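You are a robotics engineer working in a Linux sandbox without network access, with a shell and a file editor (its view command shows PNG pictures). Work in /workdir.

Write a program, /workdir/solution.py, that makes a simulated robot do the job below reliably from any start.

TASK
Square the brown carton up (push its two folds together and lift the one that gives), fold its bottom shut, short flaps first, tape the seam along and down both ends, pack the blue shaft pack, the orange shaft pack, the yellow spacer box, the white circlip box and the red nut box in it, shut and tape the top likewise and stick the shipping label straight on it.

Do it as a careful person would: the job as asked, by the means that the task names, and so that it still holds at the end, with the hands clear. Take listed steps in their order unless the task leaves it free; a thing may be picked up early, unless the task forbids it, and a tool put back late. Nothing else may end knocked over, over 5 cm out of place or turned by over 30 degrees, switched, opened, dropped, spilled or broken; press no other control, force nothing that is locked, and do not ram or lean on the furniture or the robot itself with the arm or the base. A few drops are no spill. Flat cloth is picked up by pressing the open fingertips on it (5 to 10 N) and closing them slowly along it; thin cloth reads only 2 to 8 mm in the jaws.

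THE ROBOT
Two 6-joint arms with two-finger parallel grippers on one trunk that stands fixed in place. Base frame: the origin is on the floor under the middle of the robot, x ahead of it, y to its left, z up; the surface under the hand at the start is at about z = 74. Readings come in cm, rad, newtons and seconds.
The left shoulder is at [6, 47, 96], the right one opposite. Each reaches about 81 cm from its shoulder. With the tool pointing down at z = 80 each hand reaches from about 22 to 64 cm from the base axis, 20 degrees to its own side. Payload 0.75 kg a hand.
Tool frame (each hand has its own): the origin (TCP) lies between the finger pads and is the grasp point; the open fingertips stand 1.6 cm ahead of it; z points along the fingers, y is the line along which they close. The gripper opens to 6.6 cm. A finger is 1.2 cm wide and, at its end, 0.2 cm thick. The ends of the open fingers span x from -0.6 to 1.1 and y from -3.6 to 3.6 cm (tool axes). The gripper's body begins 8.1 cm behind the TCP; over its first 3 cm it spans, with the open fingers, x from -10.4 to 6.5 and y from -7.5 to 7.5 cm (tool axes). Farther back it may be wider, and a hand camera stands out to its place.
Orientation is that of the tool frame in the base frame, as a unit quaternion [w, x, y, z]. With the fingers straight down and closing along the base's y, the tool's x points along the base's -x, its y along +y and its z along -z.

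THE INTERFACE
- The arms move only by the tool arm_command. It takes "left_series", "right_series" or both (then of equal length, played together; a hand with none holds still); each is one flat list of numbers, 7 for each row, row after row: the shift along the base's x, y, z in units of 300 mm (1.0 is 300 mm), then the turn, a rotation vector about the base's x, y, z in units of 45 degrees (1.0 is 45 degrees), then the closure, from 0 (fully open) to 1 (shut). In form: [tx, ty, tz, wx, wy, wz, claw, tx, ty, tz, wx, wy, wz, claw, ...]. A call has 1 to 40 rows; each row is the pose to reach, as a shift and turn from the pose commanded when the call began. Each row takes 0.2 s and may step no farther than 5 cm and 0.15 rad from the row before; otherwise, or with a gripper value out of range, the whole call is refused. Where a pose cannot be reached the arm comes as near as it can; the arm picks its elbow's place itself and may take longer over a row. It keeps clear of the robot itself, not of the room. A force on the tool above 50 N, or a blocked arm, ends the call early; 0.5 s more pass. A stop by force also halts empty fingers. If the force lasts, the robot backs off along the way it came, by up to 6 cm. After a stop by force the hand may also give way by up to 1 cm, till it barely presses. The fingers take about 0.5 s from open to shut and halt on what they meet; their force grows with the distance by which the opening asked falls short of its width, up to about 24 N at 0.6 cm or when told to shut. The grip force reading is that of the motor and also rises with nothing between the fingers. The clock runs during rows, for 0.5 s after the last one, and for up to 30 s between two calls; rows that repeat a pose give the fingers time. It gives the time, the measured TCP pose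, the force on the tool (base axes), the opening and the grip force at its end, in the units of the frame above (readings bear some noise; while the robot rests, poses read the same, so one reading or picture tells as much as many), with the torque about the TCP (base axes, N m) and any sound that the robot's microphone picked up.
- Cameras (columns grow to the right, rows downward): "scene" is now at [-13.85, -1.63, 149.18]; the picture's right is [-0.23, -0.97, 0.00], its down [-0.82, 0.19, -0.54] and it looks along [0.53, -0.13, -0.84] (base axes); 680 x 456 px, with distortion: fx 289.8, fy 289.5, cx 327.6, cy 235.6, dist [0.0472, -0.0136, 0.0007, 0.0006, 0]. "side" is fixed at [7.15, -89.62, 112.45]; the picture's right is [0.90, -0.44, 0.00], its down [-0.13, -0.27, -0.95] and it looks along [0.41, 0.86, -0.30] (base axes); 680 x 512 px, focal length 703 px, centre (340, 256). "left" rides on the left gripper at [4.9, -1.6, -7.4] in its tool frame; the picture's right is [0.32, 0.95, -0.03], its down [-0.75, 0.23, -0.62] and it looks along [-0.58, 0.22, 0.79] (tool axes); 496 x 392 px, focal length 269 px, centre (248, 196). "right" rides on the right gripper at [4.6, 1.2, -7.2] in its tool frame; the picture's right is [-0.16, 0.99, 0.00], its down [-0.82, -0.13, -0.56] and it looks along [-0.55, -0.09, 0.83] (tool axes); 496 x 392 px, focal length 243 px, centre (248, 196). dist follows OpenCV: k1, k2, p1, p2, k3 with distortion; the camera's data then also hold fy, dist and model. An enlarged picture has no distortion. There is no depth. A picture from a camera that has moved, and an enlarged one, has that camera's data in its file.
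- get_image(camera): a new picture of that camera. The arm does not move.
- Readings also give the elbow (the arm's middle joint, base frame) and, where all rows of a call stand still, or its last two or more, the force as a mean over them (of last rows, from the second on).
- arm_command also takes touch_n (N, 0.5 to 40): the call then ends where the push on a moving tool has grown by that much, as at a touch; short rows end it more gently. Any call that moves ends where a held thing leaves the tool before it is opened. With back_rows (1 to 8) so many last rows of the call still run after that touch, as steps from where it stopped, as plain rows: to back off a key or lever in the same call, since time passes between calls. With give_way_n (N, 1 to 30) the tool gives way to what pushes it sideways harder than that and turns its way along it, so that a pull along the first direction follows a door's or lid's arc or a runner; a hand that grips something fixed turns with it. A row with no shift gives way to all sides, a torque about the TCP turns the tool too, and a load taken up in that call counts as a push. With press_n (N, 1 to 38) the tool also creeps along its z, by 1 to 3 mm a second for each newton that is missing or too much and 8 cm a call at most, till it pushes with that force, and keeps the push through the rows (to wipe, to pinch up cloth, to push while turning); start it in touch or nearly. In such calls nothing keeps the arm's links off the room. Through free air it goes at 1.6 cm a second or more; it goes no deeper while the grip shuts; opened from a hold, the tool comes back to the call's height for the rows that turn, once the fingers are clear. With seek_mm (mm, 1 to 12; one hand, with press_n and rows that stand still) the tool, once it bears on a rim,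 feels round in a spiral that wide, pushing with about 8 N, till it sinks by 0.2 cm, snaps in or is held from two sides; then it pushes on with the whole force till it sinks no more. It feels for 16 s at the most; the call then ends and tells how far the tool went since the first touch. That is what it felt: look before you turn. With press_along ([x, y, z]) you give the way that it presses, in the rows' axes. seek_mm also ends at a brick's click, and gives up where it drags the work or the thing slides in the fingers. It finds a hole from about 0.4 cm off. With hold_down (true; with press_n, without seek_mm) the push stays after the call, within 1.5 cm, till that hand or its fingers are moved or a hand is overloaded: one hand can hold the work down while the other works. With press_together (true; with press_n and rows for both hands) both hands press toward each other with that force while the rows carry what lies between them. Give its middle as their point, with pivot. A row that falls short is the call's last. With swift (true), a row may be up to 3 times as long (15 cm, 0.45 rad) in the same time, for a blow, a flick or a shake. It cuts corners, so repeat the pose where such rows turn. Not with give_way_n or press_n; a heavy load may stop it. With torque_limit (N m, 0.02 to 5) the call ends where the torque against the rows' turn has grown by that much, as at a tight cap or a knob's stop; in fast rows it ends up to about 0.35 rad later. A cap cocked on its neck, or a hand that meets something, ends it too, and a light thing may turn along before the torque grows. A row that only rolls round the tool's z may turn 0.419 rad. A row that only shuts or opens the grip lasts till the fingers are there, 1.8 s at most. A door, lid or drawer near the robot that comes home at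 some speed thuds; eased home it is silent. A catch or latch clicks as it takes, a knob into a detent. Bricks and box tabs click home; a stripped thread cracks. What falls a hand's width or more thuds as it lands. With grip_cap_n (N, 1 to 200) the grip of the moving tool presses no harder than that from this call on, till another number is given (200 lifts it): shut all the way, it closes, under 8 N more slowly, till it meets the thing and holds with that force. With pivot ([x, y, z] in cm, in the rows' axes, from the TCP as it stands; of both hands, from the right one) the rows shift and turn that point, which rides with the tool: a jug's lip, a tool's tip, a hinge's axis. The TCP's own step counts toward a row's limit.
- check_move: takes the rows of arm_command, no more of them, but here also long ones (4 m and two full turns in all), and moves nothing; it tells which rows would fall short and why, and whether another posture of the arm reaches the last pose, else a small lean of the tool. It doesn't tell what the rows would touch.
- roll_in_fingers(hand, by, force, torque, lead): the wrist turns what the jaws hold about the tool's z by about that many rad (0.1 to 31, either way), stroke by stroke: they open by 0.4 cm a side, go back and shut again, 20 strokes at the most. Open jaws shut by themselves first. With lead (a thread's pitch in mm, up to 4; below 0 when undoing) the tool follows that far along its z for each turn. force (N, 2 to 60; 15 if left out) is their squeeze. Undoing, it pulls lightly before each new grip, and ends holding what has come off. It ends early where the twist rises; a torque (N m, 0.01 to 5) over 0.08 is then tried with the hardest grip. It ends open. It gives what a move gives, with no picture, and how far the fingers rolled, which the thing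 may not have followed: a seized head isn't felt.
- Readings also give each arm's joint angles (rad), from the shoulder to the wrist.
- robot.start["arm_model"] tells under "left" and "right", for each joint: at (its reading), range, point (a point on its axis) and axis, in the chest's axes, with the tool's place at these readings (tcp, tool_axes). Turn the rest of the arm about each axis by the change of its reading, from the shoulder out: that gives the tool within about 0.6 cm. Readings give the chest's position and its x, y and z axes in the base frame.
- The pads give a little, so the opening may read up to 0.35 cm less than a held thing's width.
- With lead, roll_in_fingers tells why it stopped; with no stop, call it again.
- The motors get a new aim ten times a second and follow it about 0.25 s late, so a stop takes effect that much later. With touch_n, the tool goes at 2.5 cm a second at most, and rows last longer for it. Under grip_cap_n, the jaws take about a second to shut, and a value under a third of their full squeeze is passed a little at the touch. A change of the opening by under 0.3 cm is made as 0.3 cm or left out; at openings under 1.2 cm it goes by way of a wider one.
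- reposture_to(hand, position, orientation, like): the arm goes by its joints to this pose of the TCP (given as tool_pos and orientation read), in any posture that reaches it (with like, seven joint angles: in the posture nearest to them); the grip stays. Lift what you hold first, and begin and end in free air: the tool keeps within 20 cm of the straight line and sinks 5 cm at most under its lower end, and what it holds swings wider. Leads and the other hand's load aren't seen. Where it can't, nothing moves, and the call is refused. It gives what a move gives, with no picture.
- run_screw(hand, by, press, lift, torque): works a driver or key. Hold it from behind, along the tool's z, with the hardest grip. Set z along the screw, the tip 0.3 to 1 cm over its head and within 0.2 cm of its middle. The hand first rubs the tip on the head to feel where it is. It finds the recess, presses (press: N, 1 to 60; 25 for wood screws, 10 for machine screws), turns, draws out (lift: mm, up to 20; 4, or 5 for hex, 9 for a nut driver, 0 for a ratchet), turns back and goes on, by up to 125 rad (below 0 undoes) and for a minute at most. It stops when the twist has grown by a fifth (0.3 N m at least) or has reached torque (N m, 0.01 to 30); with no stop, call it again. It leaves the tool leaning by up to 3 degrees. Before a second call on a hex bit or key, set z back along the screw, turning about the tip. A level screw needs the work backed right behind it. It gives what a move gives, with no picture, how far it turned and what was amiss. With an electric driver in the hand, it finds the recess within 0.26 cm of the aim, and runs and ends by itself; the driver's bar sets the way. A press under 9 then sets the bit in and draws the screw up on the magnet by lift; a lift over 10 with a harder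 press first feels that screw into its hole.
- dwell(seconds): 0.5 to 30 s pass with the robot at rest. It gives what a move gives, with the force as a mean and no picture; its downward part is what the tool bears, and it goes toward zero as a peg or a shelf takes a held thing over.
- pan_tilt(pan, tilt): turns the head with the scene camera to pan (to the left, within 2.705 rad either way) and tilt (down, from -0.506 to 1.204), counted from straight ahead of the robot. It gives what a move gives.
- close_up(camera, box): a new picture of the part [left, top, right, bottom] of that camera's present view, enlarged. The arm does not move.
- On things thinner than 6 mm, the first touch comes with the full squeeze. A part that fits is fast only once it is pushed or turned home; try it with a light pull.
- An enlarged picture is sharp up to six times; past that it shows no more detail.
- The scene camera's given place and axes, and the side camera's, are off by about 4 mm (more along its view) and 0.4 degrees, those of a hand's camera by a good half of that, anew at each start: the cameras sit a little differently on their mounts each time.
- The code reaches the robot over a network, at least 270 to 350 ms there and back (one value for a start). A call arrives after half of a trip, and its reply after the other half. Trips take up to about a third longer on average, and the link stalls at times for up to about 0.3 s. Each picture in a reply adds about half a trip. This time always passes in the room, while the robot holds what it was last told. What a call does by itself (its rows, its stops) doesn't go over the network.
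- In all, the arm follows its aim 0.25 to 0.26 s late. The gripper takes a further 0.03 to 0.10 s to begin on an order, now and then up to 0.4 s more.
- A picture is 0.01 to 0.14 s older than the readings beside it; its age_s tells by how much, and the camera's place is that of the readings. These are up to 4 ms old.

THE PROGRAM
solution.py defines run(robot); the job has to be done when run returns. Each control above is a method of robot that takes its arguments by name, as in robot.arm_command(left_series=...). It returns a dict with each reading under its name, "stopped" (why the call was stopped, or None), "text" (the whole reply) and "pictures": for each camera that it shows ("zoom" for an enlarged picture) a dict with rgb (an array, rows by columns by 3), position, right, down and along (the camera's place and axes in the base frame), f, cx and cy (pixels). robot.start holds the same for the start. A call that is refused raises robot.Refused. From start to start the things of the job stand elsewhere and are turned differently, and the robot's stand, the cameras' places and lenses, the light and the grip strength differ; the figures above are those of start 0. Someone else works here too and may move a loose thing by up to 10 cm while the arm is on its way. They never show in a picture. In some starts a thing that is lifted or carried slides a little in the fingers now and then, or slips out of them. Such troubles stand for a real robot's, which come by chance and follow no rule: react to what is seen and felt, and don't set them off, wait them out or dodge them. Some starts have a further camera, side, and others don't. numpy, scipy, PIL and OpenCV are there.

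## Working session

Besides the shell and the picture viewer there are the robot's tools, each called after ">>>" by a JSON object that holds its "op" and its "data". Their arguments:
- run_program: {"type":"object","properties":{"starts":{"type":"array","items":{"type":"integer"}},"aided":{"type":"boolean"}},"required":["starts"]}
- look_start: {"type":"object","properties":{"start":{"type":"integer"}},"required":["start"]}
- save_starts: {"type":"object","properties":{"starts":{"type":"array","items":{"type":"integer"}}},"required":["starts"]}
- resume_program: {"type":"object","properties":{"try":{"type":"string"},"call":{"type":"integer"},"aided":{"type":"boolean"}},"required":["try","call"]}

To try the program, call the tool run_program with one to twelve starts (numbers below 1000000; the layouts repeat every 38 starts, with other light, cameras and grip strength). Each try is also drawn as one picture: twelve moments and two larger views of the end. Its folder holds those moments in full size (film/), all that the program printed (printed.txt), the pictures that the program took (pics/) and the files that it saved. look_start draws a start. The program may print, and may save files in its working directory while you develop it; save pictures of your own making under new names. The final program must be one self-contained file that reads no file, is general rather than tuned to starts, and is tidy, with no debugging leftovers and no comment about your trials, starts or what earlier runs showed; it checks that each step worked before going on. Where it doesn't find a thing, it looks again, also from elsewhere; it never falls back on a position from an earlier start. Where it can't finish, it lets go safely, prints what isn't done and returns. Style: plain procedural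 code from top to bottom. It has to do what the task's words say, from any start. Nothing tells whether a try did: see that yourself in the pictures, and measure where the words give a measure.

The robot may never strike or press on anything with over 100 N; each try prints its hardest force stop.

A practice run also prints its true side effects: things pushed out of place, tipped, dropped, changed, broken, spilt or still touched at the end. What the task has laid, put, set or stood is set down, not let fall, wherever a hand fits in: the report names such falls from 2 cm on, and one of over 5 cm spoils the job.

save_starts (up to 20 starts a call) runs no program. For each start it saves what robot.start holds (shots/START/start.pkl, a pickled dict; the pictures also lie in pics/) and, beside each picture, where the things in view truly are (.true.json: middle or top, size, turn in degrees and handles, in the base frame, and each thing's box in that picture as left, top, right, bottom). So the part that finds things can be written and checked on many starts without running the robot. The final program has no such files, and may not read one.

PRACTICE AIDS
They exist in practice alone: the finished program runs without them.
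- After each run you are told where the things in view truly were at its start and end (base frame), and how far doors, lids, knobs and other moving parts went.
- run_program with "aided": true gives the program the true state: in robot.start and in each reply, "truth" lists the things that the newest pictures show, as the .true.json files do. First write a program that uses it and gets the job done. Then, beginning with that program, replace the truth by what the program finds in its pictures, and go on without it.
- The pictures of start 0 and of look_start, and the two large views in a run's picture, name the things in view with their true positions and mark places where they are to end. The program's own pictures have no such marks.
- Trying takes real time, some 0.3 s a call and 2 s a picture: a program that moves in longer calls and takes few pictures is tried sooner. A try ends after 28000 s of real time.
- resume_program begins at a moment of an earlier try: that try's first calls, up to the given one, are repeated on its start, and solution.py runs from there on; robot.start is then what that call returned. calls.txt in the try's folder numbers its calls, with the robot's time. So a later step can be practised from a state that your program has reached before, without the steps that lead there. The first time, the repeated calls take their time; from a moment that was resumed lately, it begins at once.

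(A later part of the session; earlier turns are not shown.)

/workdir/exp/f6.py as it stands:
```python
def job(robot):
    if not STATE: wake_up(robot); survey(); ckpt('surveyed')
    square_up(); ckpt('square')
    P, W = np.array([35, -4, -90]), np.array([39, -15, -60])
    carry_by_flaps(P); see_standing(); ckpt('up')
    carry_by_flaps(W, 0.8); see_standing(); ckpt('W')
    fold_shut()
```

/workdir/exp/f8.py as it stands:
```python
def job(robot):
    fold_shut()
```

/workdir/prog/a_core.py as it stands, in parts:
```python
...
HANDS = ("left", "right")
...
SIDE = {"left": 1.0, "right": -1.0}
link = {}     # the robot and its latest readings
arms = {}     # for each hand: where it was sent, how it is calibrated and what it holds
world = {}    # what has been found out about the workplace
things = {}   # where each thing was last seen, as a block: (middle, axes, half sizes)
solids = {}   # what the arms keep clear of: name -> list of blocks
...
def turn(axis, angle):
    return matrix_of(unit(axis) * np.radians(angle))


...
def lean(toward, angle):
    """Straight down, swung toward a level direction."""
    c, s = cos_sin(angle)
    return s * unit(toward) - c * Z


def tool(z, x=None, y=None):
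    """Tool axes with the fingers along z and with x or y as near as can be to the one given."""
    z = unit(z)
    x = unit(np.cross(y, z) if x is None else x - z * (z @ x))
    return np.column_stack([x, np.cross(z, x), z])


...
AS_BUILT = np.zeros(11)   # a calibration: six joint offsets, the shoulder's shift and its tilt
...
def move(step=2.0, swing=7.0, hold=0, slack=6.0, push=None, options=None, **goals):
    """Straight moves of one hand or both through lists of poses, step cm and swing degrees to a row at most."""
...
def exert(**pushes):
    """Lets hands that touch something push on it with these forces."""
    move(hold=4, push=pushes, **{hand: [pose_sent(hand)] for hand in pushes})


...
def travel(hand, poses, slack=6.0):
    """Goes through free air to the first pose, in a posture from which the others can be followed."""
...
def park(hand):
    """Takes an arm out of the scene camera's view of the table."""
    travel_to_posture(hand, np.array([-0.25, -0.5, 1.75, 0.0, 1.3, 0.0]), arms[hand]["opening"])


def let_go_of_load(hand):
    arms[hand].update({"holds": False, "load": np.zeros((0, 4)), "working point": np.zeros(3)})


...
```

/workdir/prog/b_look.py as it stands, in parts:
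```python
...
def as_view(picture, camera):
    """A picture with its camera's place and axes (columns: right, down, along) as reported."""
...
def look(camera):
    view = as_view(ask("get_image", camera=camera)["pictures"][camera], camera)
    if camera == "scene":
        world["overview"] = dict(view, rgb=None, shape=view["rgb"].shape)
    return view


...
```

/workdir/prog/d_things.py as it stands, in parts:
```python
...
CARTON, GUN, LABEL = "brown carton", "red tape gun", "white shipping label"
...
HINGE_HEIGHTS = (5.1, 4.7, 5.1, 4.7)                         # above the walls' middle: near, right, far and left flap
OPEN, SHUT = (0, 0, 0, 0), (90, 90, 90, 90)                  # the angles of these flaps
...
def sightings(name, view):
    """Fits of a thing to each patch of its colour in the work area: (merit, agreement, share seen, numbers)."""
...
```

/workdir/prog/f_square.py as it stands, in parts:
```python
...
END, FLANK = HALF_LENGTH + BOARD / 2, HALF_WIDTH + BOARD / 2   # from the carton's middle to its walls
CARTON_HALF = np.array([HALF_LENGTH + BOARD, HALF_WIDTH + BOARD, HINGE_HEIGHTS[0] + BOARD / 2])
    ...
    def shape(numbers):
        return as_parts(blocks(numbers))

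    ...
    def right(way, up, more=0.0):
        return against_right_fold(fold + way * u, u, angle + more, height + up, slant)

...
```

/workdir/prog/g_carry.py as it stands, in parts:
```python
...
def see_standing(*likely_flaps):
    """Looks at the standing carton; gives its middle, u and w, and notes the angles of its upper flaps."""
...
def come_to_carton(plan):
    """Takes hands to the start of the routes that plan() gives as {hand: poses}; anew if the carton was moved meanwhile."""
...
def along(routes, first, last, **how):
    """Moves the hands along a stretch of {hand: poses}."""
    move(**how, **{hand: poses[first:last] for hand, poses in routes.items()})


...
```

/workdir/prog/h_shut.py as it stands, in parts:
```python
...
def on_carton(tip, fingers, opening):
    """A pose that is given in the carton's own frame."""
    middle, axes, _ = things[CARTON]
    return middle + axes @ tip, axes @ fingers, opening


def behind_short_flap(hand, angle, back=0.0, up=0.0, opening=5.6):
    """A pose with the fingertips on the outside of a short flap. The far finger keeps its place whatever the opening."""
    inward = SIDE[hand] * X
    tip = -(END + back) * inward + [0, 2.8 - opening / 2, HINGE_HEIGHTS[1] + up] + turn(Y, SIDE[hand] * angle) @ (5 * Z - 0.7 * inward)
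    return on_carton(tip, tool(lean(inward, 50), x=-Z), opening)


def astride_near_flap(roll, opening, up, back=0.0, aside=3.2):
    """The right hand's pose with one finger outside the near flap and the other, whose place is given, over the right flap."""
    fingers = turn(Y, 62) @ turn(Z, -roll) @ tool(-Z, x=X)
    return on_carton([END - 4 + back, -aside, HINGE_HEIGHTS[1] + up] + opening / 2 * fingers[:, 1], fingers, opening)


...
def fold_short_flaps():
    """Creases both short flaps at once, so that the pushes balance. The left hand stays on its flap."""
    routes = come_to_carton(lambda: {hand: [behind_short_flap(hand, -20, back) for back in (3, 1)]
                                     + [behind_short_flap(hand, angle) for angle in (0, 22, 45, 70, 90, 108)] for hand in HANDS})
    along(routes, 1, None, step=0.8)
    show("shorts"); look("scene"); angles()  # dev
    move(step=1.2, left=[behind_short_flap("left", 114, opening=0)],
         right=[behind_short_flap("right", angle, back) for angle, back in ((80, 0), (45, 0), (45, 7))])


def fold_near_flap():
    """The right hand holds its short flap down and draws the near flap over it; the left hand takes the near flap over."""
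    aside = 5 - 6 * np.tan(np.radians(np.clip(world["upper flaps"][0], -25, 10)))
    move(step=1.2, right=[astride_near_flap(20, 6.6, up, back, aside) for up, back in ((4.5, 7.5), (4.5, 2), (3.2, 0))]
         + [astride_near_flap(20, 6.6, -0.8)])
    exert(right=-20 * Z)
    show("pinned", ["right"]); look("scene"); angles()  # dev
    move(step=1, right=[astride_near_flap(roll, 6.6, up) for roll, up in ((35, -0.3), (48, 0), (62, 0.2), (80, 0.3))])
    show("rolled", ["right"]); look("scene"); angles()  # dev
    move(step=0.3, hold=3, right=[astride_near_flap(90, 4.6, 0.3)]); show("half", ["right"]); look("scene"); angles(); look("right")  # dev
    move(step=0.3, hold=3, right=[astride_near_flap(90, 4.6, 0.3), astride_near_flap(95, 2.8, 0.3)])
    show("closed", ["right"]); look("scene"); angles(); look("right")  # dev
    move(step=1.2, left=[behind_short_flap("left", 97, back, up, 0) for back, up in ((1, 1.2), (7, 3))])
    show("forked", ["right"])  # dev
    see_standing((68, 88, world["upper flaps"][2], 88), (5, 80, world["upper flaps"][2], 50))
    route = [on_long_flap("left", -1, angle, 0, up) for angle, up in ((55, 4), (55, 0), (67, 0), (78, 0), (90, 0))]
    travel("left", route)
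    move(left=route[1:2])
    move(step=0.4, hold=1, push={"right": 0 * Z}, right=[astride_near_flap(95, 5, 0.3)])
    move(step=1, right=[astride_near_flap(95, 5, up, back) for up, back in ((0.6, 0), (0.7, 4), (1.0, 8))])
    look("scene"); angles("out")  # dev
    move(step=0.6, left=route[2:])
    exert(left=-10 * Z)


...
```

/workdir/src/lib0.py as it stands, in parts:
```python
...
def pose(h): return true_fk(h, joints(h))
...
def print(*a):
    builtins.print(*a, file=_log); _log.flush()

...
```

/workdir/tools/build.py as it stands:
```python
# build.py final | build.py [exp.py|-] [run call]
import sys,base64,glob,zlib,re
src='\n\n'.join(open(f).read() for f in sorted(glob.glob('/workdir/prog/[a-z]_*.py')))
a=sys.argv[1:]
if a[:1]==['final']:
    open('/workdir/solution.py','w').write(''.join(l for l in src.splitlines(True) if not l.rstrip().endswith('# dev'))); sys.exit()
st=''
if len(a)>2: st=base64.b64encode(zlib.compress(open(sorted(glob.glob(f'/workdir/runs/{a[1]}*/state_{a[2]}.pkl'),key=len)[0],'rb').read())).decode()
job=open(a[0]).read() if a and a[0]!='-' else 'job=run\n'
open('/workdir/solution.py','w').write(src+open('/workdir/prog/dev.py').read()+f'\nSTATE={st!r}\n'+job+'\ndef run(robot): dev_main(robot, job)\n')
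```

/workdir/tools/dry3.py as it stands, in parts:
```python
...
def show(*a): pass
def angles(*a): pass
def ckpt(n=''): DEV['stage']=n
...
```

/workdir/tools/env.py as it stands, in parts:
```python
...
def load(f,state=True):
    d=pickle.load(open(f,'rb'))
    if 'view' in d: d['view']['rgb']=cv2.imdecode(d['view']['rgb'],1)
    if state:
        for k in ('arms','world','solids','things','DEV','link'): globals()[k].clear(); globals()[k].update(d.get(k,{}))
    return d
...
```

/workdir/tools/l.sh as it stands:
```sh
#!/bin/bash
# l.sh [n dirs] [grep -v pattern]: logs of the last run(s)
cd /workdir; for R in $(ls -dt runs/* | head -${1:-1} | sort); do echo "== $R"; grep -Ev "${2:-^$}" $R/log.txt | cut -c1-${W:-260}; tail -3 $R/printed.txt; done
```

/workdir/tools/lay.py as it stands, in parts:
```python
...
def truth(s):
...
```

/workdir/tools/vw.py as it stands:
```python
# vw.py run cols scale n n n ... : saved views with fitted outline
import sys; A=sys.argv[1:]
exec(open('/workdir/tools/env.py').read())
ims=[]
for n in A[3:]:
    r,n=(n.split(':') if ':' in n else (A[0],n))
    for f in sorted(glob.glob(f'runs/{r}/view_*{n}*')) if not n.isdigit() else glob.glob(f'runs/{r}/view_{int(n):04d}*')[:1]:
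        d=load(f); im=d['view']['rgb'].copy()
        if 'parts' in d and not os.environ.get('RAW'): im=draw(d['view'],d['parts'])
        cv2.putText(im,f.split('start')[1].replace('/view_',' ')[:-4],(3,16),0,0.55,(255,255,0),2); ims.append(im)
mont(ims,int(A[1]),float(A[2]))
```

```bash
cd /workdir && W=190 tools/l.sh 1 'zzz'; python3 tools/vw.py 073_start2 4 0.55 carton
```

```text
== runs/073_start2
197 pinned r p [ 37.45 -23.98  92.11] dp [0.5  0.26 0.76] dR [ 1.8 -2.6  0.3] F [-5.9 -2.3 23.7] w 6.38
198  carton (31.30 -16.50 86.50) -59.00 90  {backwall:92.5 leftB:106.1 leftwall:87.5 rightB:101.3 rightwall:87.5}
199 rolled r p [ 38.41 -22.15  94.14] dp [-0.24 -0.02 -0.18] dR [ 1.1 -2.8  2.9] F [-11.5  -6.   16.4] w 6.38
200  carton (31.10 -16.10 86.60) -59.00 90  {backwall:92.4 frontB:31.4 leftB:111.0 leftwall:87.6 rightB:95.1 rightwall:87.6}
201 half r p [ 38.88 -22.09  93.52] dp [-0.49  0.14  0.03] dR [ 2.1 -3.5  3.8] F [-15.3  -5.2  17.8] w 5.15
202  carton (32.40 -16.40 86.50) -56.00 90  {backwall:92.4 frontB:34.2 leftB:113.3 leftwall:87.6 rightB:94.5 rightwall:87.6}
204 closed r p [ 38.96 -22.1   93.48] dp [-0.73  0.44  0.8 ] dR [ 3.6 -6.1  5.6] F [-18.3  -4.   24.7] w 5.09
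205  carton (32.60 -16.40 86.50) -57.00 90  {backwall:92.2 frontB:35.5 leftB:114.3 leftwall:87.8 rightB:95.0 rightwall:87.8}
207 forked r p [ 39.71 -22.21  93.02] dp [0.03 0.32 0.33] dR [ 2.5 -3.6  2.4] F [-7.5 -1.5 18. ] w 4.08
208 carton fit [ 41.99 -12.06 -66.5   92.17  55.29  92.2   -0.58  88.  ] 0.93 0.79
208  carton (34.60 -15.20 86.50) -66.00 90  {frontB:38.8 leftB:83.2 leftwall:92.3 rightB:94.8 rightwall:92.3}
213 out carton (41.80 -20.60 87.60) -77.00 94  {backwall:87.7 frontB:32.9 leftB:81.8 leftwall:92.3 rightB:91.9 rightwall:92.3}
216 carton fit [ 49.28 -18.43 -77.03  92.37  90.    90.   -10.87  90.  ] 0.56 0.46
216  carton (41.80 -20.60 87.60) -77.00 94  {frontB:32.9 leftB:81.8 leftwall:92.3 rightB:91.8 rightwall:92.3}
217 carton fit [ 49.4  -19.05 -77.27  93.7   90.    89.85 -11.61  90.  ] 0.80 0.65
217  carton (41.80 -20.60 87.60) -77.00 94  {frontB:32.9 leftB:81.8 leftwall:92.3 rightB:91.8 rightwall:92.3}
217 CKPT  t 468.00 cpu 3.32
217 UNREACHABLE right now [ 0.01  0.57  1.47  1.03  1.67 -0.57] worst 0 12 [ 60.16 -25.33 101.53] [ 0.1   1.03  0.2   0.9   1.89 -1.46] [ 0.1   1.03  0.2  -2.24 -1.88  1.69] first [ 0.1   1.
217 CRASH Trouble the right arm does not reach (job:1412 fold_far_flap:1323 travel:504)
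217 CKPT end t 468.00 cpu 3.33
```

View /workdir/v/a.png

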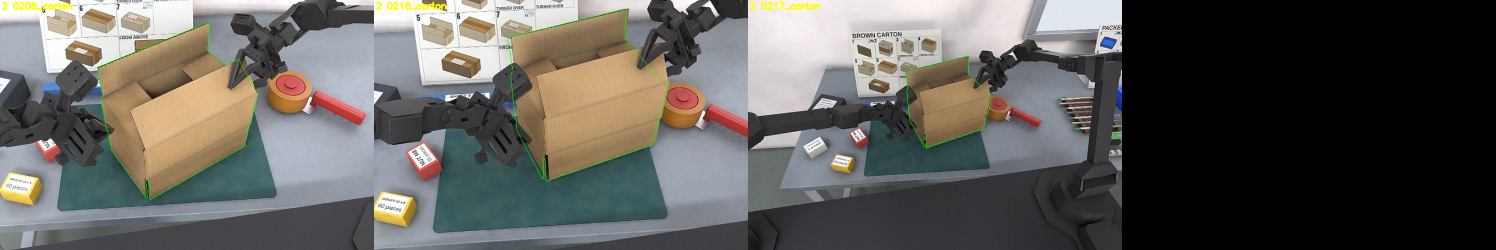

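```bash
cd /workdir && ls runs/073_start2/pics/*.png | tr '\n' ' '; python3 - <<'EOF'
import cv2,glob,numpy as np
f=sorted(glob.glob('/workdir/runs/073_start2/pics/*scene.png'))[3]; g=sorted(glob.glob('/workdir/runs/073_start2/pics/*right.png'))[1]
a=cv2.imread(f); h,w=a.shape[:2]; a=cv2.resize(a[h//2-80:h//2+80,w//2-110:w//2+110],None,fx=3,fy=3,interpolation=cv2.INTER_CUBIC); b=cv2.imread(g); b=cv2.resize(b,None,fx=480/b.shape[0],fy=480/b.shape[0])
cv2.imwrite('/workdir/v/a.png',np.hstack([a,b]))
EOF
```

```text
runs/073_start2/pics/236_zoom.png runs/073_start2/pics/239_scene.png runs/073_start2/pics/241_scene.png runs/073_start2/pics/243_scene.png runs/073_start2/pics/244_right.png runs/073_start2/pics/246_scene.png runs/073_start2/pics/247_right.png runs/073_start2/pics/249_zoom.png runs/073_start2/pics/254_scene.png runs/073_start2/pics/257_zoom.png runs/073_start2/pics/258_zoom.png 
```

View /workdir/v/a.png

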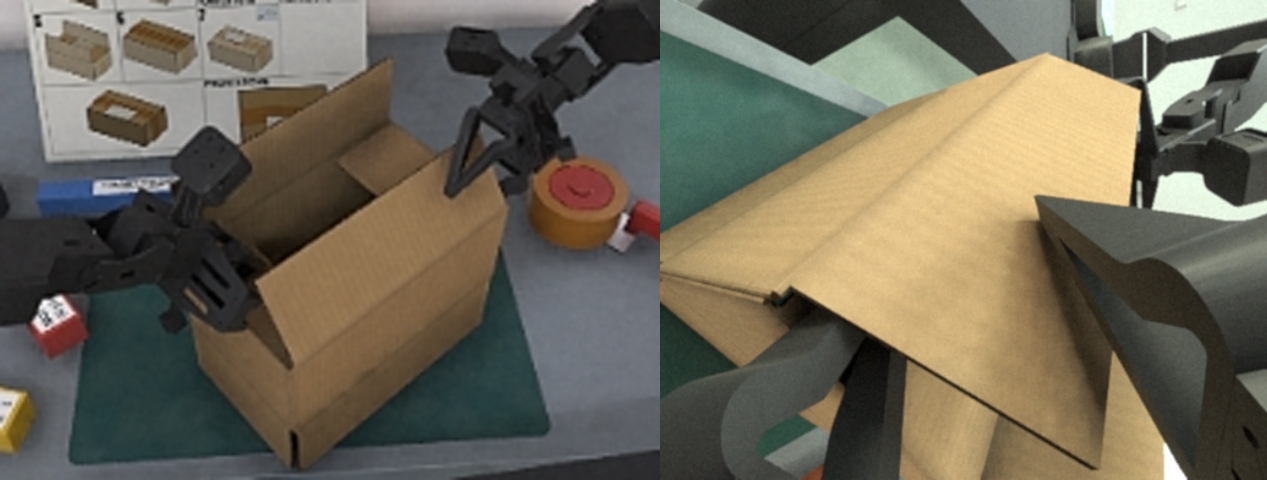

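```bash
cd /workdir && python3 - <<'EOF'
s=open('prog/h_shut.py').read()
i=s.index('def behind_short_flap'); j=s.index('def astride_near_flap')
s=s[:i]+'''def behind_short_flap(hand, angle, back=0.0):
    """A pose with both fingertips on the outside of a short flap."""
    inward = SIDE[hand] * X
    tip = HINGE_HEIGHTS[1] * Z - (END + back) * inward + turn(Y, SIDE[hand] * angle) @ (5 * Z - 0.7 * inward)
    return on_carton(tip, tool(lean(inward, 50), x=-Z), 5.6)


def on_left_hinge(back=0.0, up=0.0):
    """The pose in which the left fingers lie on their flap and its hinge, clear of the near flap's way."""
    return on_carton([3.5 - END - back, 3.2, HINGE_HEIGHTS[3] - 0.6 + up], tool(lean(X, 58), x=-Z), 0)


'''+s[j:]
i=s.index('    move(step=1.2, left=[behind_short_flap("left", 114'); j=s.index('def fold_near_flap')
s=s[:i]+'''    move(step=0.8, push={"left": -8 * Z}, left=[on_left_hinge()])
    move(step=1.2, right=[behind_short_flap("right", angle, back) for angle, back in ((80, 0), (45, 0), (45, 7))])


'''+s[j:]
i=s.index('    move(step=0.3, hold=3, right=[astride_near_flap(90, 4.6, 0.3)]); show'); j=s.index('    show("forked"')
s=s[:i]+'''    move(step=0.3, hold=3, right=[astride_near_flap(85, 4.6, 0.3), astride_near_flap(85, 2.8, 0.3)])
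    show("closed"); look("scene"); angles()  # dev
    move(step=1.2, push={"left": 0 * Z}, left=[on_left_hinge(0, 0.8)])
    move(left=[on_left_hinge(6, 3)])
'''+s[j:]
s=s.replace("astride_near_flap(95, 5,","astride_near_flap(85, 5,").replace('exert(right=-20 * Z)','exert(right=-15 * Z)')
open('prog/h_shut.py','w').write(s)
EOF
python3 tools/build.py exp/f8.py 069_start2 187
```

```text
(no output)
```

>>> {"op": "resume_program", "data": {"try": "069_start2", "call": 187, "aided": true}}

```text
start 2: the program ran to its end; ended at 476 s after 28 calls; force stops 0; side effects: ct carton front bottom is still touched; picture: runs/074_start2/film.png
truly, at the start (base frame, cm): brown carton middle [39.2, -3.6, 73.5], turned -78.0 degrees; blue shaft pack middle [64.4, 8.8, 74.5], turned -94.0 degrees; brown carton inside top [34.9, -4.5, 81.7], turned -78.0 degrees; orange shaft pack middle [62.0, -21.5, 74.5], turned -94.0 degrees; yellow spacer box middle [35.0, 24.2, 75.1], turned -111.0 degrees; white circlip box middle [44.2, 35.8, 75.1], turned 123.0 degrees; red nut box middle [46.3, 18.8, 75.2], turned 29.0 degrees; shipping label middle [60.5, 33.8, 80.7], turned -114.0 degrees; brown carton front bottom flap middle [30.3, -5.5, 73.5], turned to 0.0 degrees (shut 90.0, open 0.0); brown carton left bottom flap middle [29.5, 0.0, 74.2], turned to 0.0 degrees (shut 90.0, open 0.0); brown carton left wall middle [38.1, 1.8, 74.2], turned to 2.0 degrees (shut 90.0, open 0.0); brown carton back bottom flap middle [33.6, -21.1, 74.5], turned to 0.0 degrees (shut 90.0, open 0.0); brown carton left top flap middle [46.6, 3.6, 74.2], turned to 0.0 degrees (shut 90.0, open 0.0); brown carton back wall middle [42.6, -19.2, 74.5], turned to 178.0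 degrees (shut 90.0, open 0.0); brown carton front top flap middle [48.1, -1.7, 73.5], turned to 0.0 degrees (shut 90.0, open 0.0); label feeder middle [62.9, 32.7, 76.9], turned -114.0 degrees
truly, at the end (base frame, cm): brown carton middle [38.6, -11.6, 86.5], turned -74.0 degrees; blue shaft pack middle [64.4, 8.8, 74.5], turned -94.0 degrees; brown carton inside top [46.4, -9.4, 90.9], turned -74.0 degrees; orange shaft pack middle [62.0, -21.5, 74.5], turned -94.0 degrees; yellow spacer box middle [35.0, 24.2, 75.1], turned -111.0 degrees; white circlip box middle [44.2, 35.8, 75.1], turned 123.0 degrees; red nut box middle [46.3, 18.8, 75.2], turned 29.0 degrees; shipping label middle [60.5, 33.8, 80.7], turned -114.0 degrees; brown carton left bottom flap middle [43.9, 0.3, 92.0], turned to 77.9 degrees (shut 90.0, open 0.0); brown carton right bottom flap middle [48.8, -18.4, 91.3], turned to 88.0 degrees (shut 90.0, open 0.0); brown carton left wall middle [42.6, 4.1, 86.5], turned to 92.1 degrees (shut 90.0, open 0.0); brown carton front bottom flap middle [40.0, -11.2, 95.3], turned to 22.1 degrees (shut 90.0, open 0.0); brown carton right wall middle [50.1, -22.3, 86.5], turned to 92.1 degrees (shut 90.0, open 0.0); brown carton left top flap middle [42.6, 4.1, 77.7], turned to -0.0 degrees (shut 90.0, open 0.0); brown carton front top flap middle [38.5, -11.6, 77.4], turned to -0.4 degrees (shut 90.0, open 0.0); brown carton right top flap middle [50.1, -22.3, 77.7], turned to 0.0 degrees (shut 90.0, open 0.0)
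truly, parts that move: brown carton front bottom flap turns from 90 (shut) to 0 (open) degrees: 0 at the start, 0 to 43.1 on the way, 22.1 at the end; brown carton left bottom flap turns from 90 (shut) to 0 (open) degrees: 0 at the start, -0.4 to 111.9 on the way, 77.9 at the end; brown carton left wall turns from 90 (shut) to 0 (open) degrees: 2 at the start, 2 to 92.2 on the way, 92.1 at the end; brown carton back bottom flap turns from 90 (shut) to 0 (open) degrees: 0 at the start, 0 to 0.8 on the way, 0.6 at the end; brown carton left top flap turns from 90 (shut) to 0 (open) degrees: 0 at the start, 0 to 0 on the way, -0 at the end; brown carton back wall turns from 90 (shut) to 0 (open) degrees: 178 at the start, 87.8 to 178 on the way, 87.9 at the end; brown carton front top flap turns from 90 (shut) to 0 (open) degrees: 0 at the start, -0.4 to 0 on the way, -0.4 at the end; brown carton right bottom flap turns from 90 (shut) to 0 (open) degrees: -1.3 at the start, -1.3 to 106.9 on the way, 88 at the end
```

```bash
cd /workdir && W=190 tools/l.sh 1 'zzz' | tail -n +8; python3 tools/vw.py 074_start2 4 0.55 carton
```

```text
193  carton (31.80 -18.60 86.50) -59.00 90  {leftB:101.2 rightB:104.4}
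196 carton fit [ 36.97 -11.35 -56.6   88.11  -0.04  55.     0.59  90.  ] 0.87 0.67
196  carton (29.70 -15.30 86.50) -56.00 90  {backwall:92.5 leftB:102.9 leftwall:87.5 rightB:62.1 rightwall:87.5}
196 hold l p [36.34 -3.84 90.49] dp [-0.06  0.17 -0.07] dR [ 0.2  0.1 -0.1] F [ 2.9 -7.3 -0.5] w 0.0
196 CKPT  t 436.60 cpu 1.88
198 pinned r p [ 37.25 -22.21  92.11] dp [0.49 0.26 0.76] dR [ 1.8 -2.4  0.3] F [-5.9 -5.2 19.6] w 6.38
199  carton (30.70 -15.30 86.50) -54.00 90  {backwall:92.5 leftB:103.3 leftwall:87.5 rightB:101.2 rightwall:87.5}
200 rolled r p [ 38.33 -20.1   94.25] dp [ 0.01  0.15 -0.07] dR [ 1.5 -1.7  1.6] F [-7.7 -2.5 11.7] w 6.42
201  carton (32.50 -13.00 86.50) -71.00 90  {frontB:30.5 leftB:105.8 rightB:93.9}
202 closed l p [36.66 -3.58 90.4 ] dp [ 0.26  0.43 -0.15] dR [0.3 0.2 0.4] F [ 4.6 -6.  -1.4] w 0.0
202 closed r p [ 38.93 -20.25  93.15] dp [-0.24  0.48  0.47] dR [ 1.2 -1.   1.3] F [-11.6  -0.8  18.7] w 3.12
203  carton (33.50 -13.40 86.50) -64.00 90  {backwall:88.1 frontB:38.9 leftB:106.1 leftwall:91.9 rightB:88.4 rightwall:91.9}
205 forked r p [ 39.13 -20.38  92.97] dp [-0.04  0.35  0.29] dR [ 1.2 -0.6  0.9] F [-8.8  0.  17.7] w 2.98
206 carton fit [ 41.07 -10.16 -65.05  92.04  47.57  91.16   0.06  88.  ] 0.94 0.86
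206  carton (33.70 -13.50 86.50) -65.00 90  {frontB:42.7 leftB:84.0 leftwall:92.2 rightwall:92.2}
208 ! (stopped in row 2 (right hand): the held thing left the tool; the commanded pose is now the measured one)
212 out carton (38.00 -12.00 86.50) -72.00 90  {frontB:22.2 leftB:77.9 leftwall:92.1 rightB:88.0 rightwall:92.1}
215 carton fit [ 46.46  -9.53 -74.48  92.29  23.07  92.02   0.29  85.  ] 0.87 0.72
215  carton (38.60 -11.60 86.50) -74.00 90  {frontB:22.1 leftB:77.9 leftwall:92.1 rightB:88.0 rightwall:92.1}
215 UNREACHABLE right now [ 0.05  0.56  1.49  1.04  1.65 -0.74] worst 0 12 [ 56.53 -15.56 102.14] [ 0.28  1.01  0.2   0.88  1.81 -1.36] [ 0.28  1.01  0.2  -2.26 -1.8   1.78] first [ 0.28  1.
215 CRASH Trouble the right arm does not reach (job:1415 fold_shut:1346 fold_far_flap:1328 travel:504)
215 CKPT end t 475.20 cpu 3.12
```

View /workdir/v/a.png

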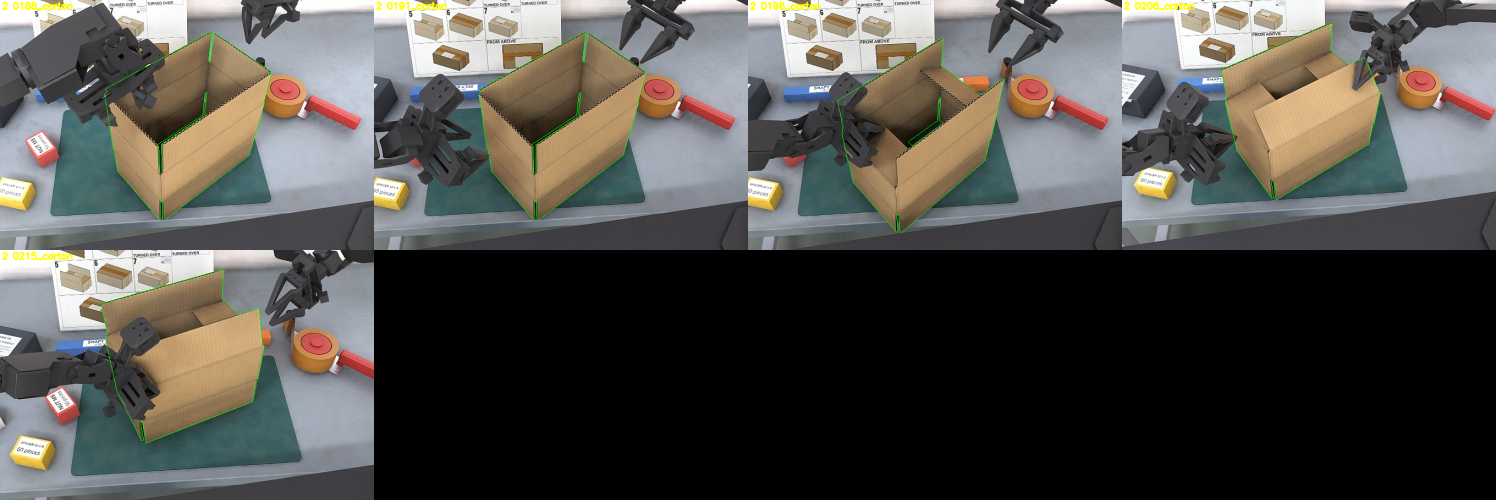

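```bash
cd /workdir && cat > prog/h_shut.py <<'EOF'
# ------------------------------------------------------------------ folding the flaps

def on_carton(tip, fingers, opening, hand="right"):
    """A pose that is given in the carton's own frame; for the left hand, turned by half a turn about the carton's middle."""
    middle, axes, _ = things[CARTON]
    axes = axes @ turn(Z, 180 * (hand == "left"))
    return middle + axes @ tip, axes @ fingers, opening


def with_both(pose, rows, **how):
    """Moves both hands through pose(hand, *row) for each of the rows."""
    move(**how, **{hand: [pose(hand, *row) for row in rows] for hand in HANDS})


def behind_short_flap(hand, angle, back=0.0):
    """A pose with both fingertips on the outside of a short flap."""
    return on_carton([END + back, 0, HINGE_HEIGHTS[1]] + turn(Y, -angle) @ [0.7, 0, 5], tool(lean(-X, 50), x=-Z), 5.6, hand)


def astride_long_flap(hand, roll, opening, up, back=0.0, aside=3.2):
    """A pose with one finger outside a long flap and the other, whose place is given, over the short flap beside it."""
    fingers = turn(Y, 62) @ turn(Z, -roll) @ tool(-Z, x=X)
    return on_carton([END - 4.3 + back, -aside, HINGE_HEIGHTS[1] + up] + opening / 2 * fingers[:, 1], fingers, opening, hand)


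def astride_seam(up, opening, across=0.0):
    """The left hand's pose with a fingertip over each long flap."""
    return on_carton([-8.5, across, CARTON_HALF[2] + 0.3 + up], tool(lean(X, 45), x=-Z), opening)


def crease_short_flaps():
    """Folds both short flaps in at once, so that the pushes balance. They spring back half way."""
    routes = come_to_carton(lambda: {hand: [behind_short_flap(hand, -20, back) for back in (3, 1)]
                                     + [behind_short_flap(hand, angle) for angle in (0, 22, 45, 70, 90, 110)] for hand in HANDS})
    along(routes, 1, None, step=0.8)
    look("scene"); angles("shorts")  # dev
    with_both(behind_short_flap, [(80,), (45,), (45, 7)], step=1.2)


def draw_long_flaps_over():
    """Each hand holds a short flap down with one finger, and draws a long flap over it with the other."""
    near, _, far, _ = world["upper flaps"]
    see_standing((near, 55, far, 55))
    aside = 4.6 - 6 * np.tan(np.radians(np.clip(min(world["upper flaps"][::2]), -25, 10)))
    with_both(astride_long_flap, [(20, 6.6, up, back, aside) for up, back in ((4.3, 7.5), (4.3, 2), (3.2, 0))] + [(20, 6.6, -0.8)], step=1.2)
    exert(left=-12 * Z, right=-12 * Z)
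    with_both(astride_long_flap, [(35, 6.6, -0.3), (48, 6.6, 0), (62, 6.6, 0.2), (80, 6.6, 0.3)], step=1)
    show("rolled"); look("scene"); angles()  # dev
    with_both(astride_long_flap, [(80, 4.6, 0.3), (80, 2.2, 0.3)], step=0.3, hold=3)
    show("closed")  # dev
    see_standing((65, 90, 65, 90), (30, 90, 30, 90))


def press_long_flaps_down():
    """The left hand takes both long flaps over from above, and presses them shut once the right hand is out."""
    move(step=0.5, hold=1, push={"left": 0 * Z}, left=[astride_long_flap("left", 80, 6.6, 0.4)])
    move(step=1.2, left=[astride_long_flap("left", 80, 6.6, up, back) for up, back in ((0.8, 0), (0.9, 4), (1.2, 8))])
    see_standing((65, 90, 33, 86))
    route = [astride_seam(up, 6.6, across) for up, across in ((10, 3.5), (6, 3), (5.2, 0), (2.6, 0))]
    travel("left", route)
    move(step=0.8, left=route[1:])
    look("scene"); angles("astride")  # dev
    move(step=0.4, hold=1, push={"right": 0 * Z}, right=[astride_long_flap("right", 80, 4.5, 0.3)])
    move(step=1, right=[astride_long_flap("right", 80, 4.5, up, back) for up, back in ((0.5, 0), (0.7, 4), (1.1, 8))])
    look("scene"); angles("out")  # dev
    move(step=0.6, left=[astride_seam(1, 6.6), astride_seam(0, 5)])
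    exert(left=-12 * Z)


def fold_shut():
    """Folds the short flaps in and the long ones over them. The left hand stays and holds these down."""
    see_standing()
    crease_short_flaps()
    draw_long_flaps_over()
    ckpt()  # dev
    press_long_flaps_down()
    park("right")
    see_standing(SHUT, (45, 90, 90, 90), (90, 90, 45, 90))
    show("held", ["left"])  # dev
EOF
python3 tools/dry3.py exp/f6.py 2; python3 tools/build.py exp/f8.py 069_start2 187
```

```text
2 ok 171 64 2.8
```

>>> {"op": "resume_program", "data": {"try": "069_start2", "call": 187, "aided": true}}

```text
start 2: the program ran to its end; ended at 479 s after 27 calls; force stops 0; side effects: ct carton back bottom is still touched; ct carton front bottom is still touched; picture: runs/075_start2/film.png
truly, at the start (base frame, cm): brown carton middle [39.2, -3.6, 73.5], turned -78.0 degrees; blue shaft pack middle [64.4, 8.8, 74.5], turned -94.0 degrees; brown carton inside top [34.9, -4.5, 81.7], turned -78.0 degrees; orange shaft pack middle [62.0, -21.5, 74.5], turned -94.0 degrees; yellow spacer box middle [35.0, 24.2, 75.1], turned -111.0 degrees; white circlip box middle [44.2, 35.8, 75.1], turned 123.0 degrees; red nut box middle [46.3, 18.8, 75.2], turned 29.0 degrees; shipping label middle [60.5, 33.8, 80.7], turned -114.0 degrees; brown carton front bottom flap middle [30.3, -5.5, 73.5], turned to 0.0 degrees (shut 90.0, open 0.0); brown carton left bottom flap middle [29.5, 0.0, 74.2], turned to 0.0 degrees (shut 90.0, open 0.0); brown carton left wall middle [38.1, 1.8, 74.2], turned to 2.0 degrees (shut 90.0, open 0.0); brown carton back bottom flap middle [33.6, -21.1, 74.5], turned to 0.0 degrees (shut 90.0, open 0.0); brown carton left top flap middle [46.6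, 3.6, 74.2], turned to 0.0 degrees (shut 90.0, open 0.0); brown carton back wall middle [42.6, -19.2, 74.5], turned to 178.0 degrees (shut 90.0, open 0.0); brown carton front top flap middle [48.1, -1.7, 73.5], turned to 0.0 degrees (shut 90.0, open 0.0); label feeder middle [62.9, 32.7, 76.9], turned -114.0 degrees
truly, at the end (base frame, cm): brown carton middle [33.2, -19.9, 86.5], turned -56.0 degrees; blue shaft pack middle [64.4, 8.8, 74.5], turned -94.0 degrees; brown carton inside top [39.9, -15.2, 90.9], turned -56.0 degrees; orange shaft pack middle [62.0, -21.5, 74.5], turned -94.0 degrees; yellow spacer box middle [35.0, 24.2, 75.1], turned -111.0 degrees; white circlip box middle [44.2, 35.8, 75.1], turned 123.0 degrees; red nut box middle [46.3, 18.8, 75.2], turned 29.0 degrees; shipping label middle [60.5, 33.8, 80.7], turned -114.0 degrees; brown carton left bottom flap middle [34.4, -7.0, 91.2], turned to 89.7 degrees (shut 90.0, open 0.0); brown carton left wall middle [32.0, -3.7, 86.5], turned to 92.0 degrees (shut 90.0, open 0.0); brown carton back bottom flap middle [43.0, -12.4, 91.6], turned to 90.0 degrees (shut 90.0, open 0.0); brown carton front bottom flap middle [36.5, -17.6, 91.6], turned to 90.0 degrees (shut 90.0, open 0.0); brown carton back wall middle [46.3, -10.1, 86.5], turned to 88.0 degrees (shut 90.0, open 0.0); brown carton left top flap middle [32.0, -3.7, 77.7], turned to -0.0 degrees (shut 90.0, open 0.0); brown carton right bottom flap middle [45.1, -23.0, 91.2], turned to 89.7 degrees (shut 90.0, open 0.0); brown carton back top flap middle [46.3, -10.2, 77.4], turned to 0.2 degrees (shut 90.0, open 0.0)
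truly, parts that move: brown carton front bottom flap turns from 90 (shut) to 0 (open) degrees: 0 at the start, 0 to 90 on the way, 90 at the end; brown carton left bottom flap turns from 90 (shut) to 0 (open) degrees: 0 at the start, -0.4 to 102.9 on the way, 89.7 at the end; brown carton left wall turns from 90 (shut) to 0 (open) degrees: 2 at the start, 2 to 92.3 on the way, 92 at the end; brown carton back bottom flap turns from 90 (shut) to 0 (open) degrees: 0 at the start, 0 to 90 on the way, 90 at the end; brown carton left top flap turns from 90 (shut) to 0 (open) degrees: 0 at the start, 0 to 0 on the way, -0 at the end; brown carton back wall turns from 90 (shut) to 0 (open) degrees: 178 at the start, 87.7 to 178 on the way, 88 at the end; brown carton front top flap turns from 90 (shut) to 0 (open) degrees: 0 at the start, 0 to 0 on the way, 0 at the end; brown carton right bottom flap turns from 90 (shut) to 0 (open) degrees: -1.3 at the start, -1.3 to 107.1 on the way, 89.7 at the end
```

```bash
cd /workdir && W=190 tools/l.sh 1 'zzz' | tail -n +6; python3 tools/vw.py 075_start2 4 0.55 carton
```

```text
193 shorts carton (31.60 -18.40 86.50) -59.00 90  {backwall:91.6 leftB:102.9 leftwall:88.4 rightB:107.1 rightwall:88.4}
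195 carton fit [ 39.2  -15.04 -59.83  88.06  -0.3   40.98   0.76  55.  ] 0.90 0.87
195  carton (31.80 -18.60 86.50) -60.00 90  {leftB:54.0 leftwall:88.0 rightB:56.3 rightwall:88.0}
198 rolled l p [39.35 -5.63 94.2 ] dp [ 0.85  0.71 -0.12] dR [-0.5  2.   1.9] F [2.5 4.2 0.9] w 6.54
198 rolled r p [ 39.71 -23.62  94.26] dp [-0.18  0.12 -0.07] dR [ 1.  -1.5  1.6] F [-10.1  -2.7  11.2] w 6.48
199  carton (32.20 -18.20 86.50) -61.00 90  {backB:35.2 frontB:36.4 leftB:93.9 rightB:93.8}
200 closed l p [38.47 -5.49 92.81] dp [0.81 0.16 0.4 ] dR [-1.9  1.4  2.2] F [ 6.  -4.8 13.7] w 3.06
200 closed r p [ 40.4  -23.78  92.66] dp [-0.33  0.65  0.25] dR [ 1.3 -0.5  1.4] F [-5.9  1.5 15. ] w 2.83
201 carton fit [ 39.06 -14.77 -56.58  92.12  58.55  90.64  56.44  90.  ] 0.82 0.63
201  carton (32.40 -19.10 86.50) -56.00 90  {backB:56.8 backwall:87.7 frontB:63.3 leftB:92.9 leftwall:92.3 rightB:93.4 rightwall:92.3}
201 CKPT  t 448.10 cpu 2.16
204 carton fit [ 39.45 -14.97 -57.07  92.14  58.01  93.97  29.41  86.  ] 0.94 0.87
204  carton (32.70 -19.30 86.50) -57.00 90  {backB:29.3 backwall:87.7 frontB:63.4 leftB:88.3 leftwall:92.3 rightB:93.0 rightwall:92.3}
207 astride carton (32.80 -19.40 86.50) -57.00 90  {backB:55.1 backwall:87.8 frontB:63.4 leftwall:92.2 rightB:93.0 rightwall:92.2}
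210 out carton (33.20 -19.60 86.50) -56.00 90  {backB:55.2 backwall:88.0 frontB:54.8 leftwall:92.0 rightwall:92.0}
214 carton fit [ 39.84 -15.35 -55.96  92.11  90.    92.1   92.99  90.  ] 0.85 0.65
214  carton (33.20 -19.90 86.50) -56.00 90  {backwall:88.0 leftwall:92.0}
214 held l p [34.84 -8.03 92.24] dp [ 0.02 -0.19  0.19] dR [-0.5 -0.5 -0.4] F [ 1.4 -4.4 16.3] w 4.98
214 CKPT end t 478.60 cpu 3.22
```

View /workdir/v/a.png

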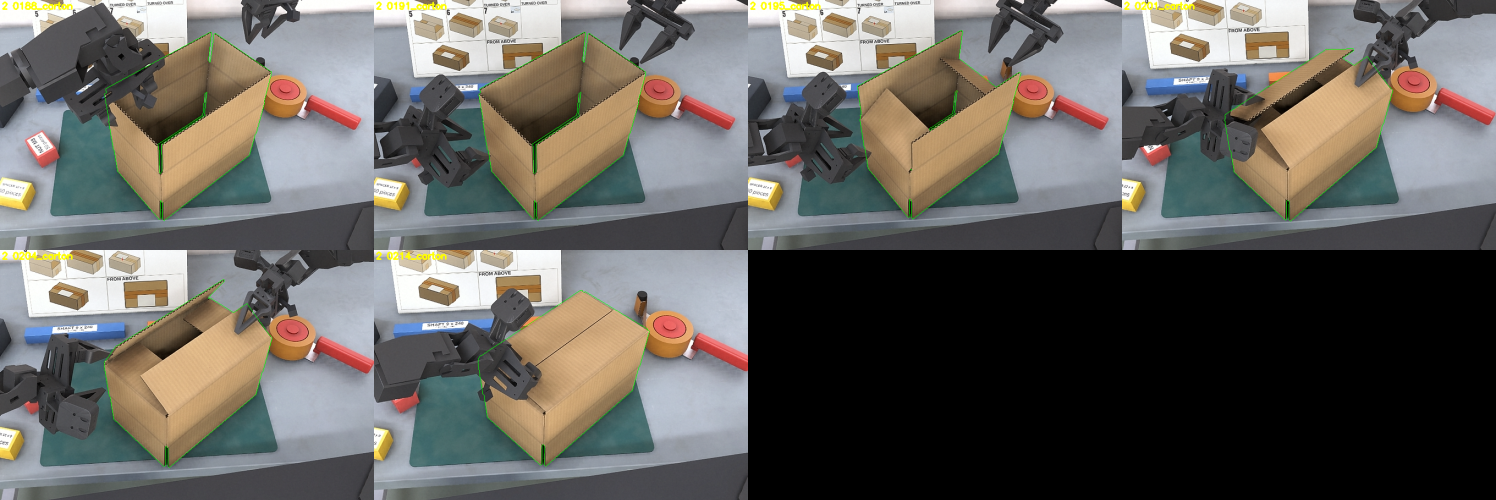

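```bash
cd /workdir; grep -hE "roller|heard" runs/047_start20/log.txt runs/048_start20/log.txt | cut -c1-200 | head -60
```

```text
  ! 116 ['heard: rip']
118 in roller [14.7  -0.02 -0.39] phi -21.0 side 2.7 dp [ 0.82 -0.35 -0.78] dR [-0.6 -2.9  0.3] w 2.21 carton [-0.08  0.07  0.  ]
  ! 119 ['heard: rip']
120 up roller [14.51  0.03  3.8 ] phi -20.9 side 2.6 dp [ 0.7  -0.32 -1.12] dR [-0.8 -2.6  0.6] w 2.21 carton [-0.14 -0.01  0.  ]
  ! 121 ['heard: rip, rip']
122 corner roller [9.33 0.75 6.13] phi -15.4 side 4.3 dp [ 0.13 -0.04  0.87] dR [ 1.2  1.6 -1.4] w 2.18 carton [-0.08 -0.17  0.  ]
  ! 123 ['heard: rip, rip']
124 top roller [-1.83  0.42  6.24] phi -16.3 side 3.4 dp [ 0.16 -0.1   0.78] dR [ 0.9  1.5 -1.2] w 2.18 carton [-0.08 -0.17  0.  ]
  ! 126 ['heard: rip']
129 swapped roller [-5.56 -0.22  8.73] phi -1.4 side 1.0 dp [ 0.02 -0.12 -0.83] dR [-1.  -0.  -0.1] w 2.18 carton [-0.08  0.07  0.  ]
  ! 130 ['heard: rip']
131 top roller [-12.89  -0.6    5.77] phi -1.8 side -0.3 dp [-0.09 -0.04  0.53] dR [ 0.8  1.4 -0.6] w 2.18 carton [-1.37 -0.9  -0.6 ]
  ! 134 ['heard: rip']
138 held roller [-13.15  -0.38   6.11] phi -2.3 side 0.1 dp [-0.21  0.04  0.7 ] dR [ 1.1  1.2 -0.5] w 2.18 carton [-1.43 -2.64  0.  ]
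  ! 140 ['heard: rip']
141 last roller [-11.76  -1.38   6.06] phi 47.0 side -3.4 dp [0.17 0.14 0.45] dR [ 0.2 -1.9  0.8] w 2.18 carton [-1.42 -2.78  0.  ]
  ! 142 ['heard: rip']
143 last roller [-13.41  -1.5    6.16] phi 58.0 side -3.9 dp [0.18 0.14 0.19] dR [-0.6 -2.4  0.5] w 2.18 carton [-1.42 -2.78  0.  ]
145 last roller [-12.63  -1.51   6.29] phi 72.3 side -3.7 dp [-0.15  0.04  0.52] dR [-0.4 -2.7  1.1] w 2.27 carton [-1.42 -2.78  0.  ]
  ! 146 ['heard: rip']
147 last roller [-11.96  -1.67   6.16] phi 77.2 side -4.1 dp [-0.19 -0.06  0.18] dR [-0.8 -3.3  0.9] w 2.34 carton [-1.42 -2.78  0.  ]
149 last roller [-11.15  -2.11   6.46] phi 85.6 side -6.2 dp [-0.26  0.02  0.32] dR [-1.2 -4.5  1.3] w 2.54 carton [-1.42 -2.78  0.  ]
  ! 151 ['heard: snap']
152 off roller [-20.5   -4.46  -1.11] phi 63.7 side -12.3 dp [ 0.03 -0.15 -1.03] dR [-0.7  0.6 -0.3] w 2.24 carton [-1.42 -2.78  0.  ]
  ! 127 ['heard: rip']
  ! 130 ['heard: rip']
131 top roller [-8.59  0.44  6.03] phi -1.4 side 0.3 dp [0.13 0.05 0.84] dR [ 1.3  1.  -0.6] w 2.18 carton [-0.27  0.07 -0.1 ]
134 held roller [-8.69  0.71  6.04] phi -1.5 side 1.2 dp [0.03 0.02 0.85] dR [ 1.3  0.9 -0.5] w 2.18 carton [-0.    0.24  0.  ]
  ! 135 ['heard: rip, rip']
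136 last roller [-11.56   0.72   6.04] phi 31.3 side -1.2 dp [0.3  0.1  0.66] dR [ 0.6 -1.9  0.5] w 2.18 carton [-0.08  0.07  0.  ]
138 last roller [-14.86   0.1    4.23] phi 49.2 side -2.1 dp [-0.27 -0.14 -0.38] dR [-0.2  0.4  0.5] w 2.2 carton [0.07 0.08 0.  ]
140 last roller [-15.86   0.09   4.51] phi 61.2 side -2.6 dp [-0.12 -0.09 -1.03] dR [-0.9  0.5 -0.4] w 2.18 carton [0.07 0.08 0.  ]
142 last roller [-15.82   0.4    3.38] phi 64.3 side -1.7 dp [-0.21 -0.04 -0.75] dR [-0.7  1.1 -0.1] w 2.18 carton [0.07 0.08 0.  ]
  ! 143 ['heard: rip']
144 last roller [-14.81   0.19   2.08] phi 64.3 side -1.7 dp [-0.56 -0.28 -1.12] dR [-0.   2.1  0.2] w 2.18 carton [0.07 0.08 0.  ]
  ! 145 ['heard: rip']
146 last roller [-14.74   0.12  -0.92] phi 64.3 side -1.7 dp [-0.51 -0.29 -0.83] dR [0.1 2.3 0.3] w 2.18 carton [0.07 0.08 0.  ]
149 off roller [-20.71  -0.11  -0.86] phi 66.2 side -2.9 dp [-0.03 -0.13 -1.21] dR [-1.   0.4 -0.5] w 2.18 carton [0.07 0.08 0.  ]
  ! 152 ['heard: snap']
```

```bash
cd /workdir && cat > /tmp/guns.py <<'EOF'
exec(open('/workdir/tools/env.py').read())
sys.path.insert(0,'/workdir/tools'); from lay import truth
out={}
for s in range(38):
    st=pickle.load(open(f'/workdir/shots/{s}/start.pkl','rb')); T=truth(s)
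    link['readings']=st; solids.clear(); things.clear()
    world.update({"table":T['yellow spacer box']['foot_top_z'][0] if 'yellow spacer box' in T else 74,"table felt":True,"camera":np.zeros(6),"casts":{}})
    for h in HANDS: arms[h]={"calibration":AS_BUILT}; let_go_of_load(h)
    fits=[]
    for cam in ('scene','side'):
        if cam not in st['pictures']: continue
        v=as_view(st['pictures'][cam],cam); k=3 if cam=='scene' else 1
        v['rgb']=cv2.resize(v['rgb'],None,fx=k,fy=k,interpolation=cv2.INTER_CUBIC); v['focal']*=k; v['centre']=(v['centre']+.5)*k-.5
        fits+=[(f[2],cam,f[3]) for f in sightings(GUN,v) if -80<f[3][1]<-25]
    if fits: f=max(fits,key=lambda f:f[0]); out[s]=list(f[2][:3]); print(s,round(f[0],2),f[1],f[2][:3].round(),end=' | ')
    else: print(s,'none',end=' | ')
json.dump(out,open('/workdir/tools/guns.json','w'))
EOF
python3 /tmp/guns.py
```

```text
0 0.66 scene [ 37. -53.  52.] | 1 0.92 side [ 55. -48. -20.] | 2 0.93 scene [ 51. -46.  42.] | 3 0.85 scene [ 53. -49.  55.] | 4 0.89 scene [ 51. -66.   6.] | 5 0.96 side [ 55. -41.  -7.] | 6 0.74 side [ 38. -47. -15.] | 7 0.76 scene [ 45. -44. -24.] | 8 0.67 side [ 47. -63.  -7.] | 9 0.12 side [ 63. -38. -29.] | 10 0.67 scene [ 36. -61. -58.] | 11 0.87 side [ 35. -52.   7.] | 12 0.72 scene [ 35. -50. -57.] | 13 0.89 scene [ 50. -54.  -5.] | 14 0.71 scene [ 52. -48. -44.] | 15 0.74 scene [ 57. -48.  26.] | 16 0.61 scene [ 35. -54.  62.] | 17 0.88 side [ 47. -53. -13.] | 18 0.88 side [ 54. -48. -46.] | 19 0.77 scene [ 41. -65.  34.] | 20 0.79 scene [ 49. -43.   3.] | 21 0.7 scene [ 58. -43.   9.] | 22 0.57 scene [ 54. -51.  72.] | 23 0.88 scene [ 38. -49.  28.] | 24 0.84 scene [ 40. -64.   4.] | 25 0.9 side [ 60. -47. -13.] | 26 0.79 scene [ 53. -53.  61.] | 27 0.83 scene [ 45. -59.  67.]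 | 28 0.86 side [ 45. -40. -43.] | 29 0.65 scene [ 41. -60. -17.] | 30 0.6 side [ 57. -44. -42.] | 31 0.76 scene [ 33. -59. -57.] | 32 0.15 side [ 63. -33. -26.] | 33 0.84 side [ 45. -36. -39.] | 34 0.93 side [ 52. -44. -39.] | 35 0.96 side [ 39. -55. -33.] | 36 0.71 scene [ 46. -60. -46.] | 37 0.54 scene [ 38. -65.  57.] | 
```

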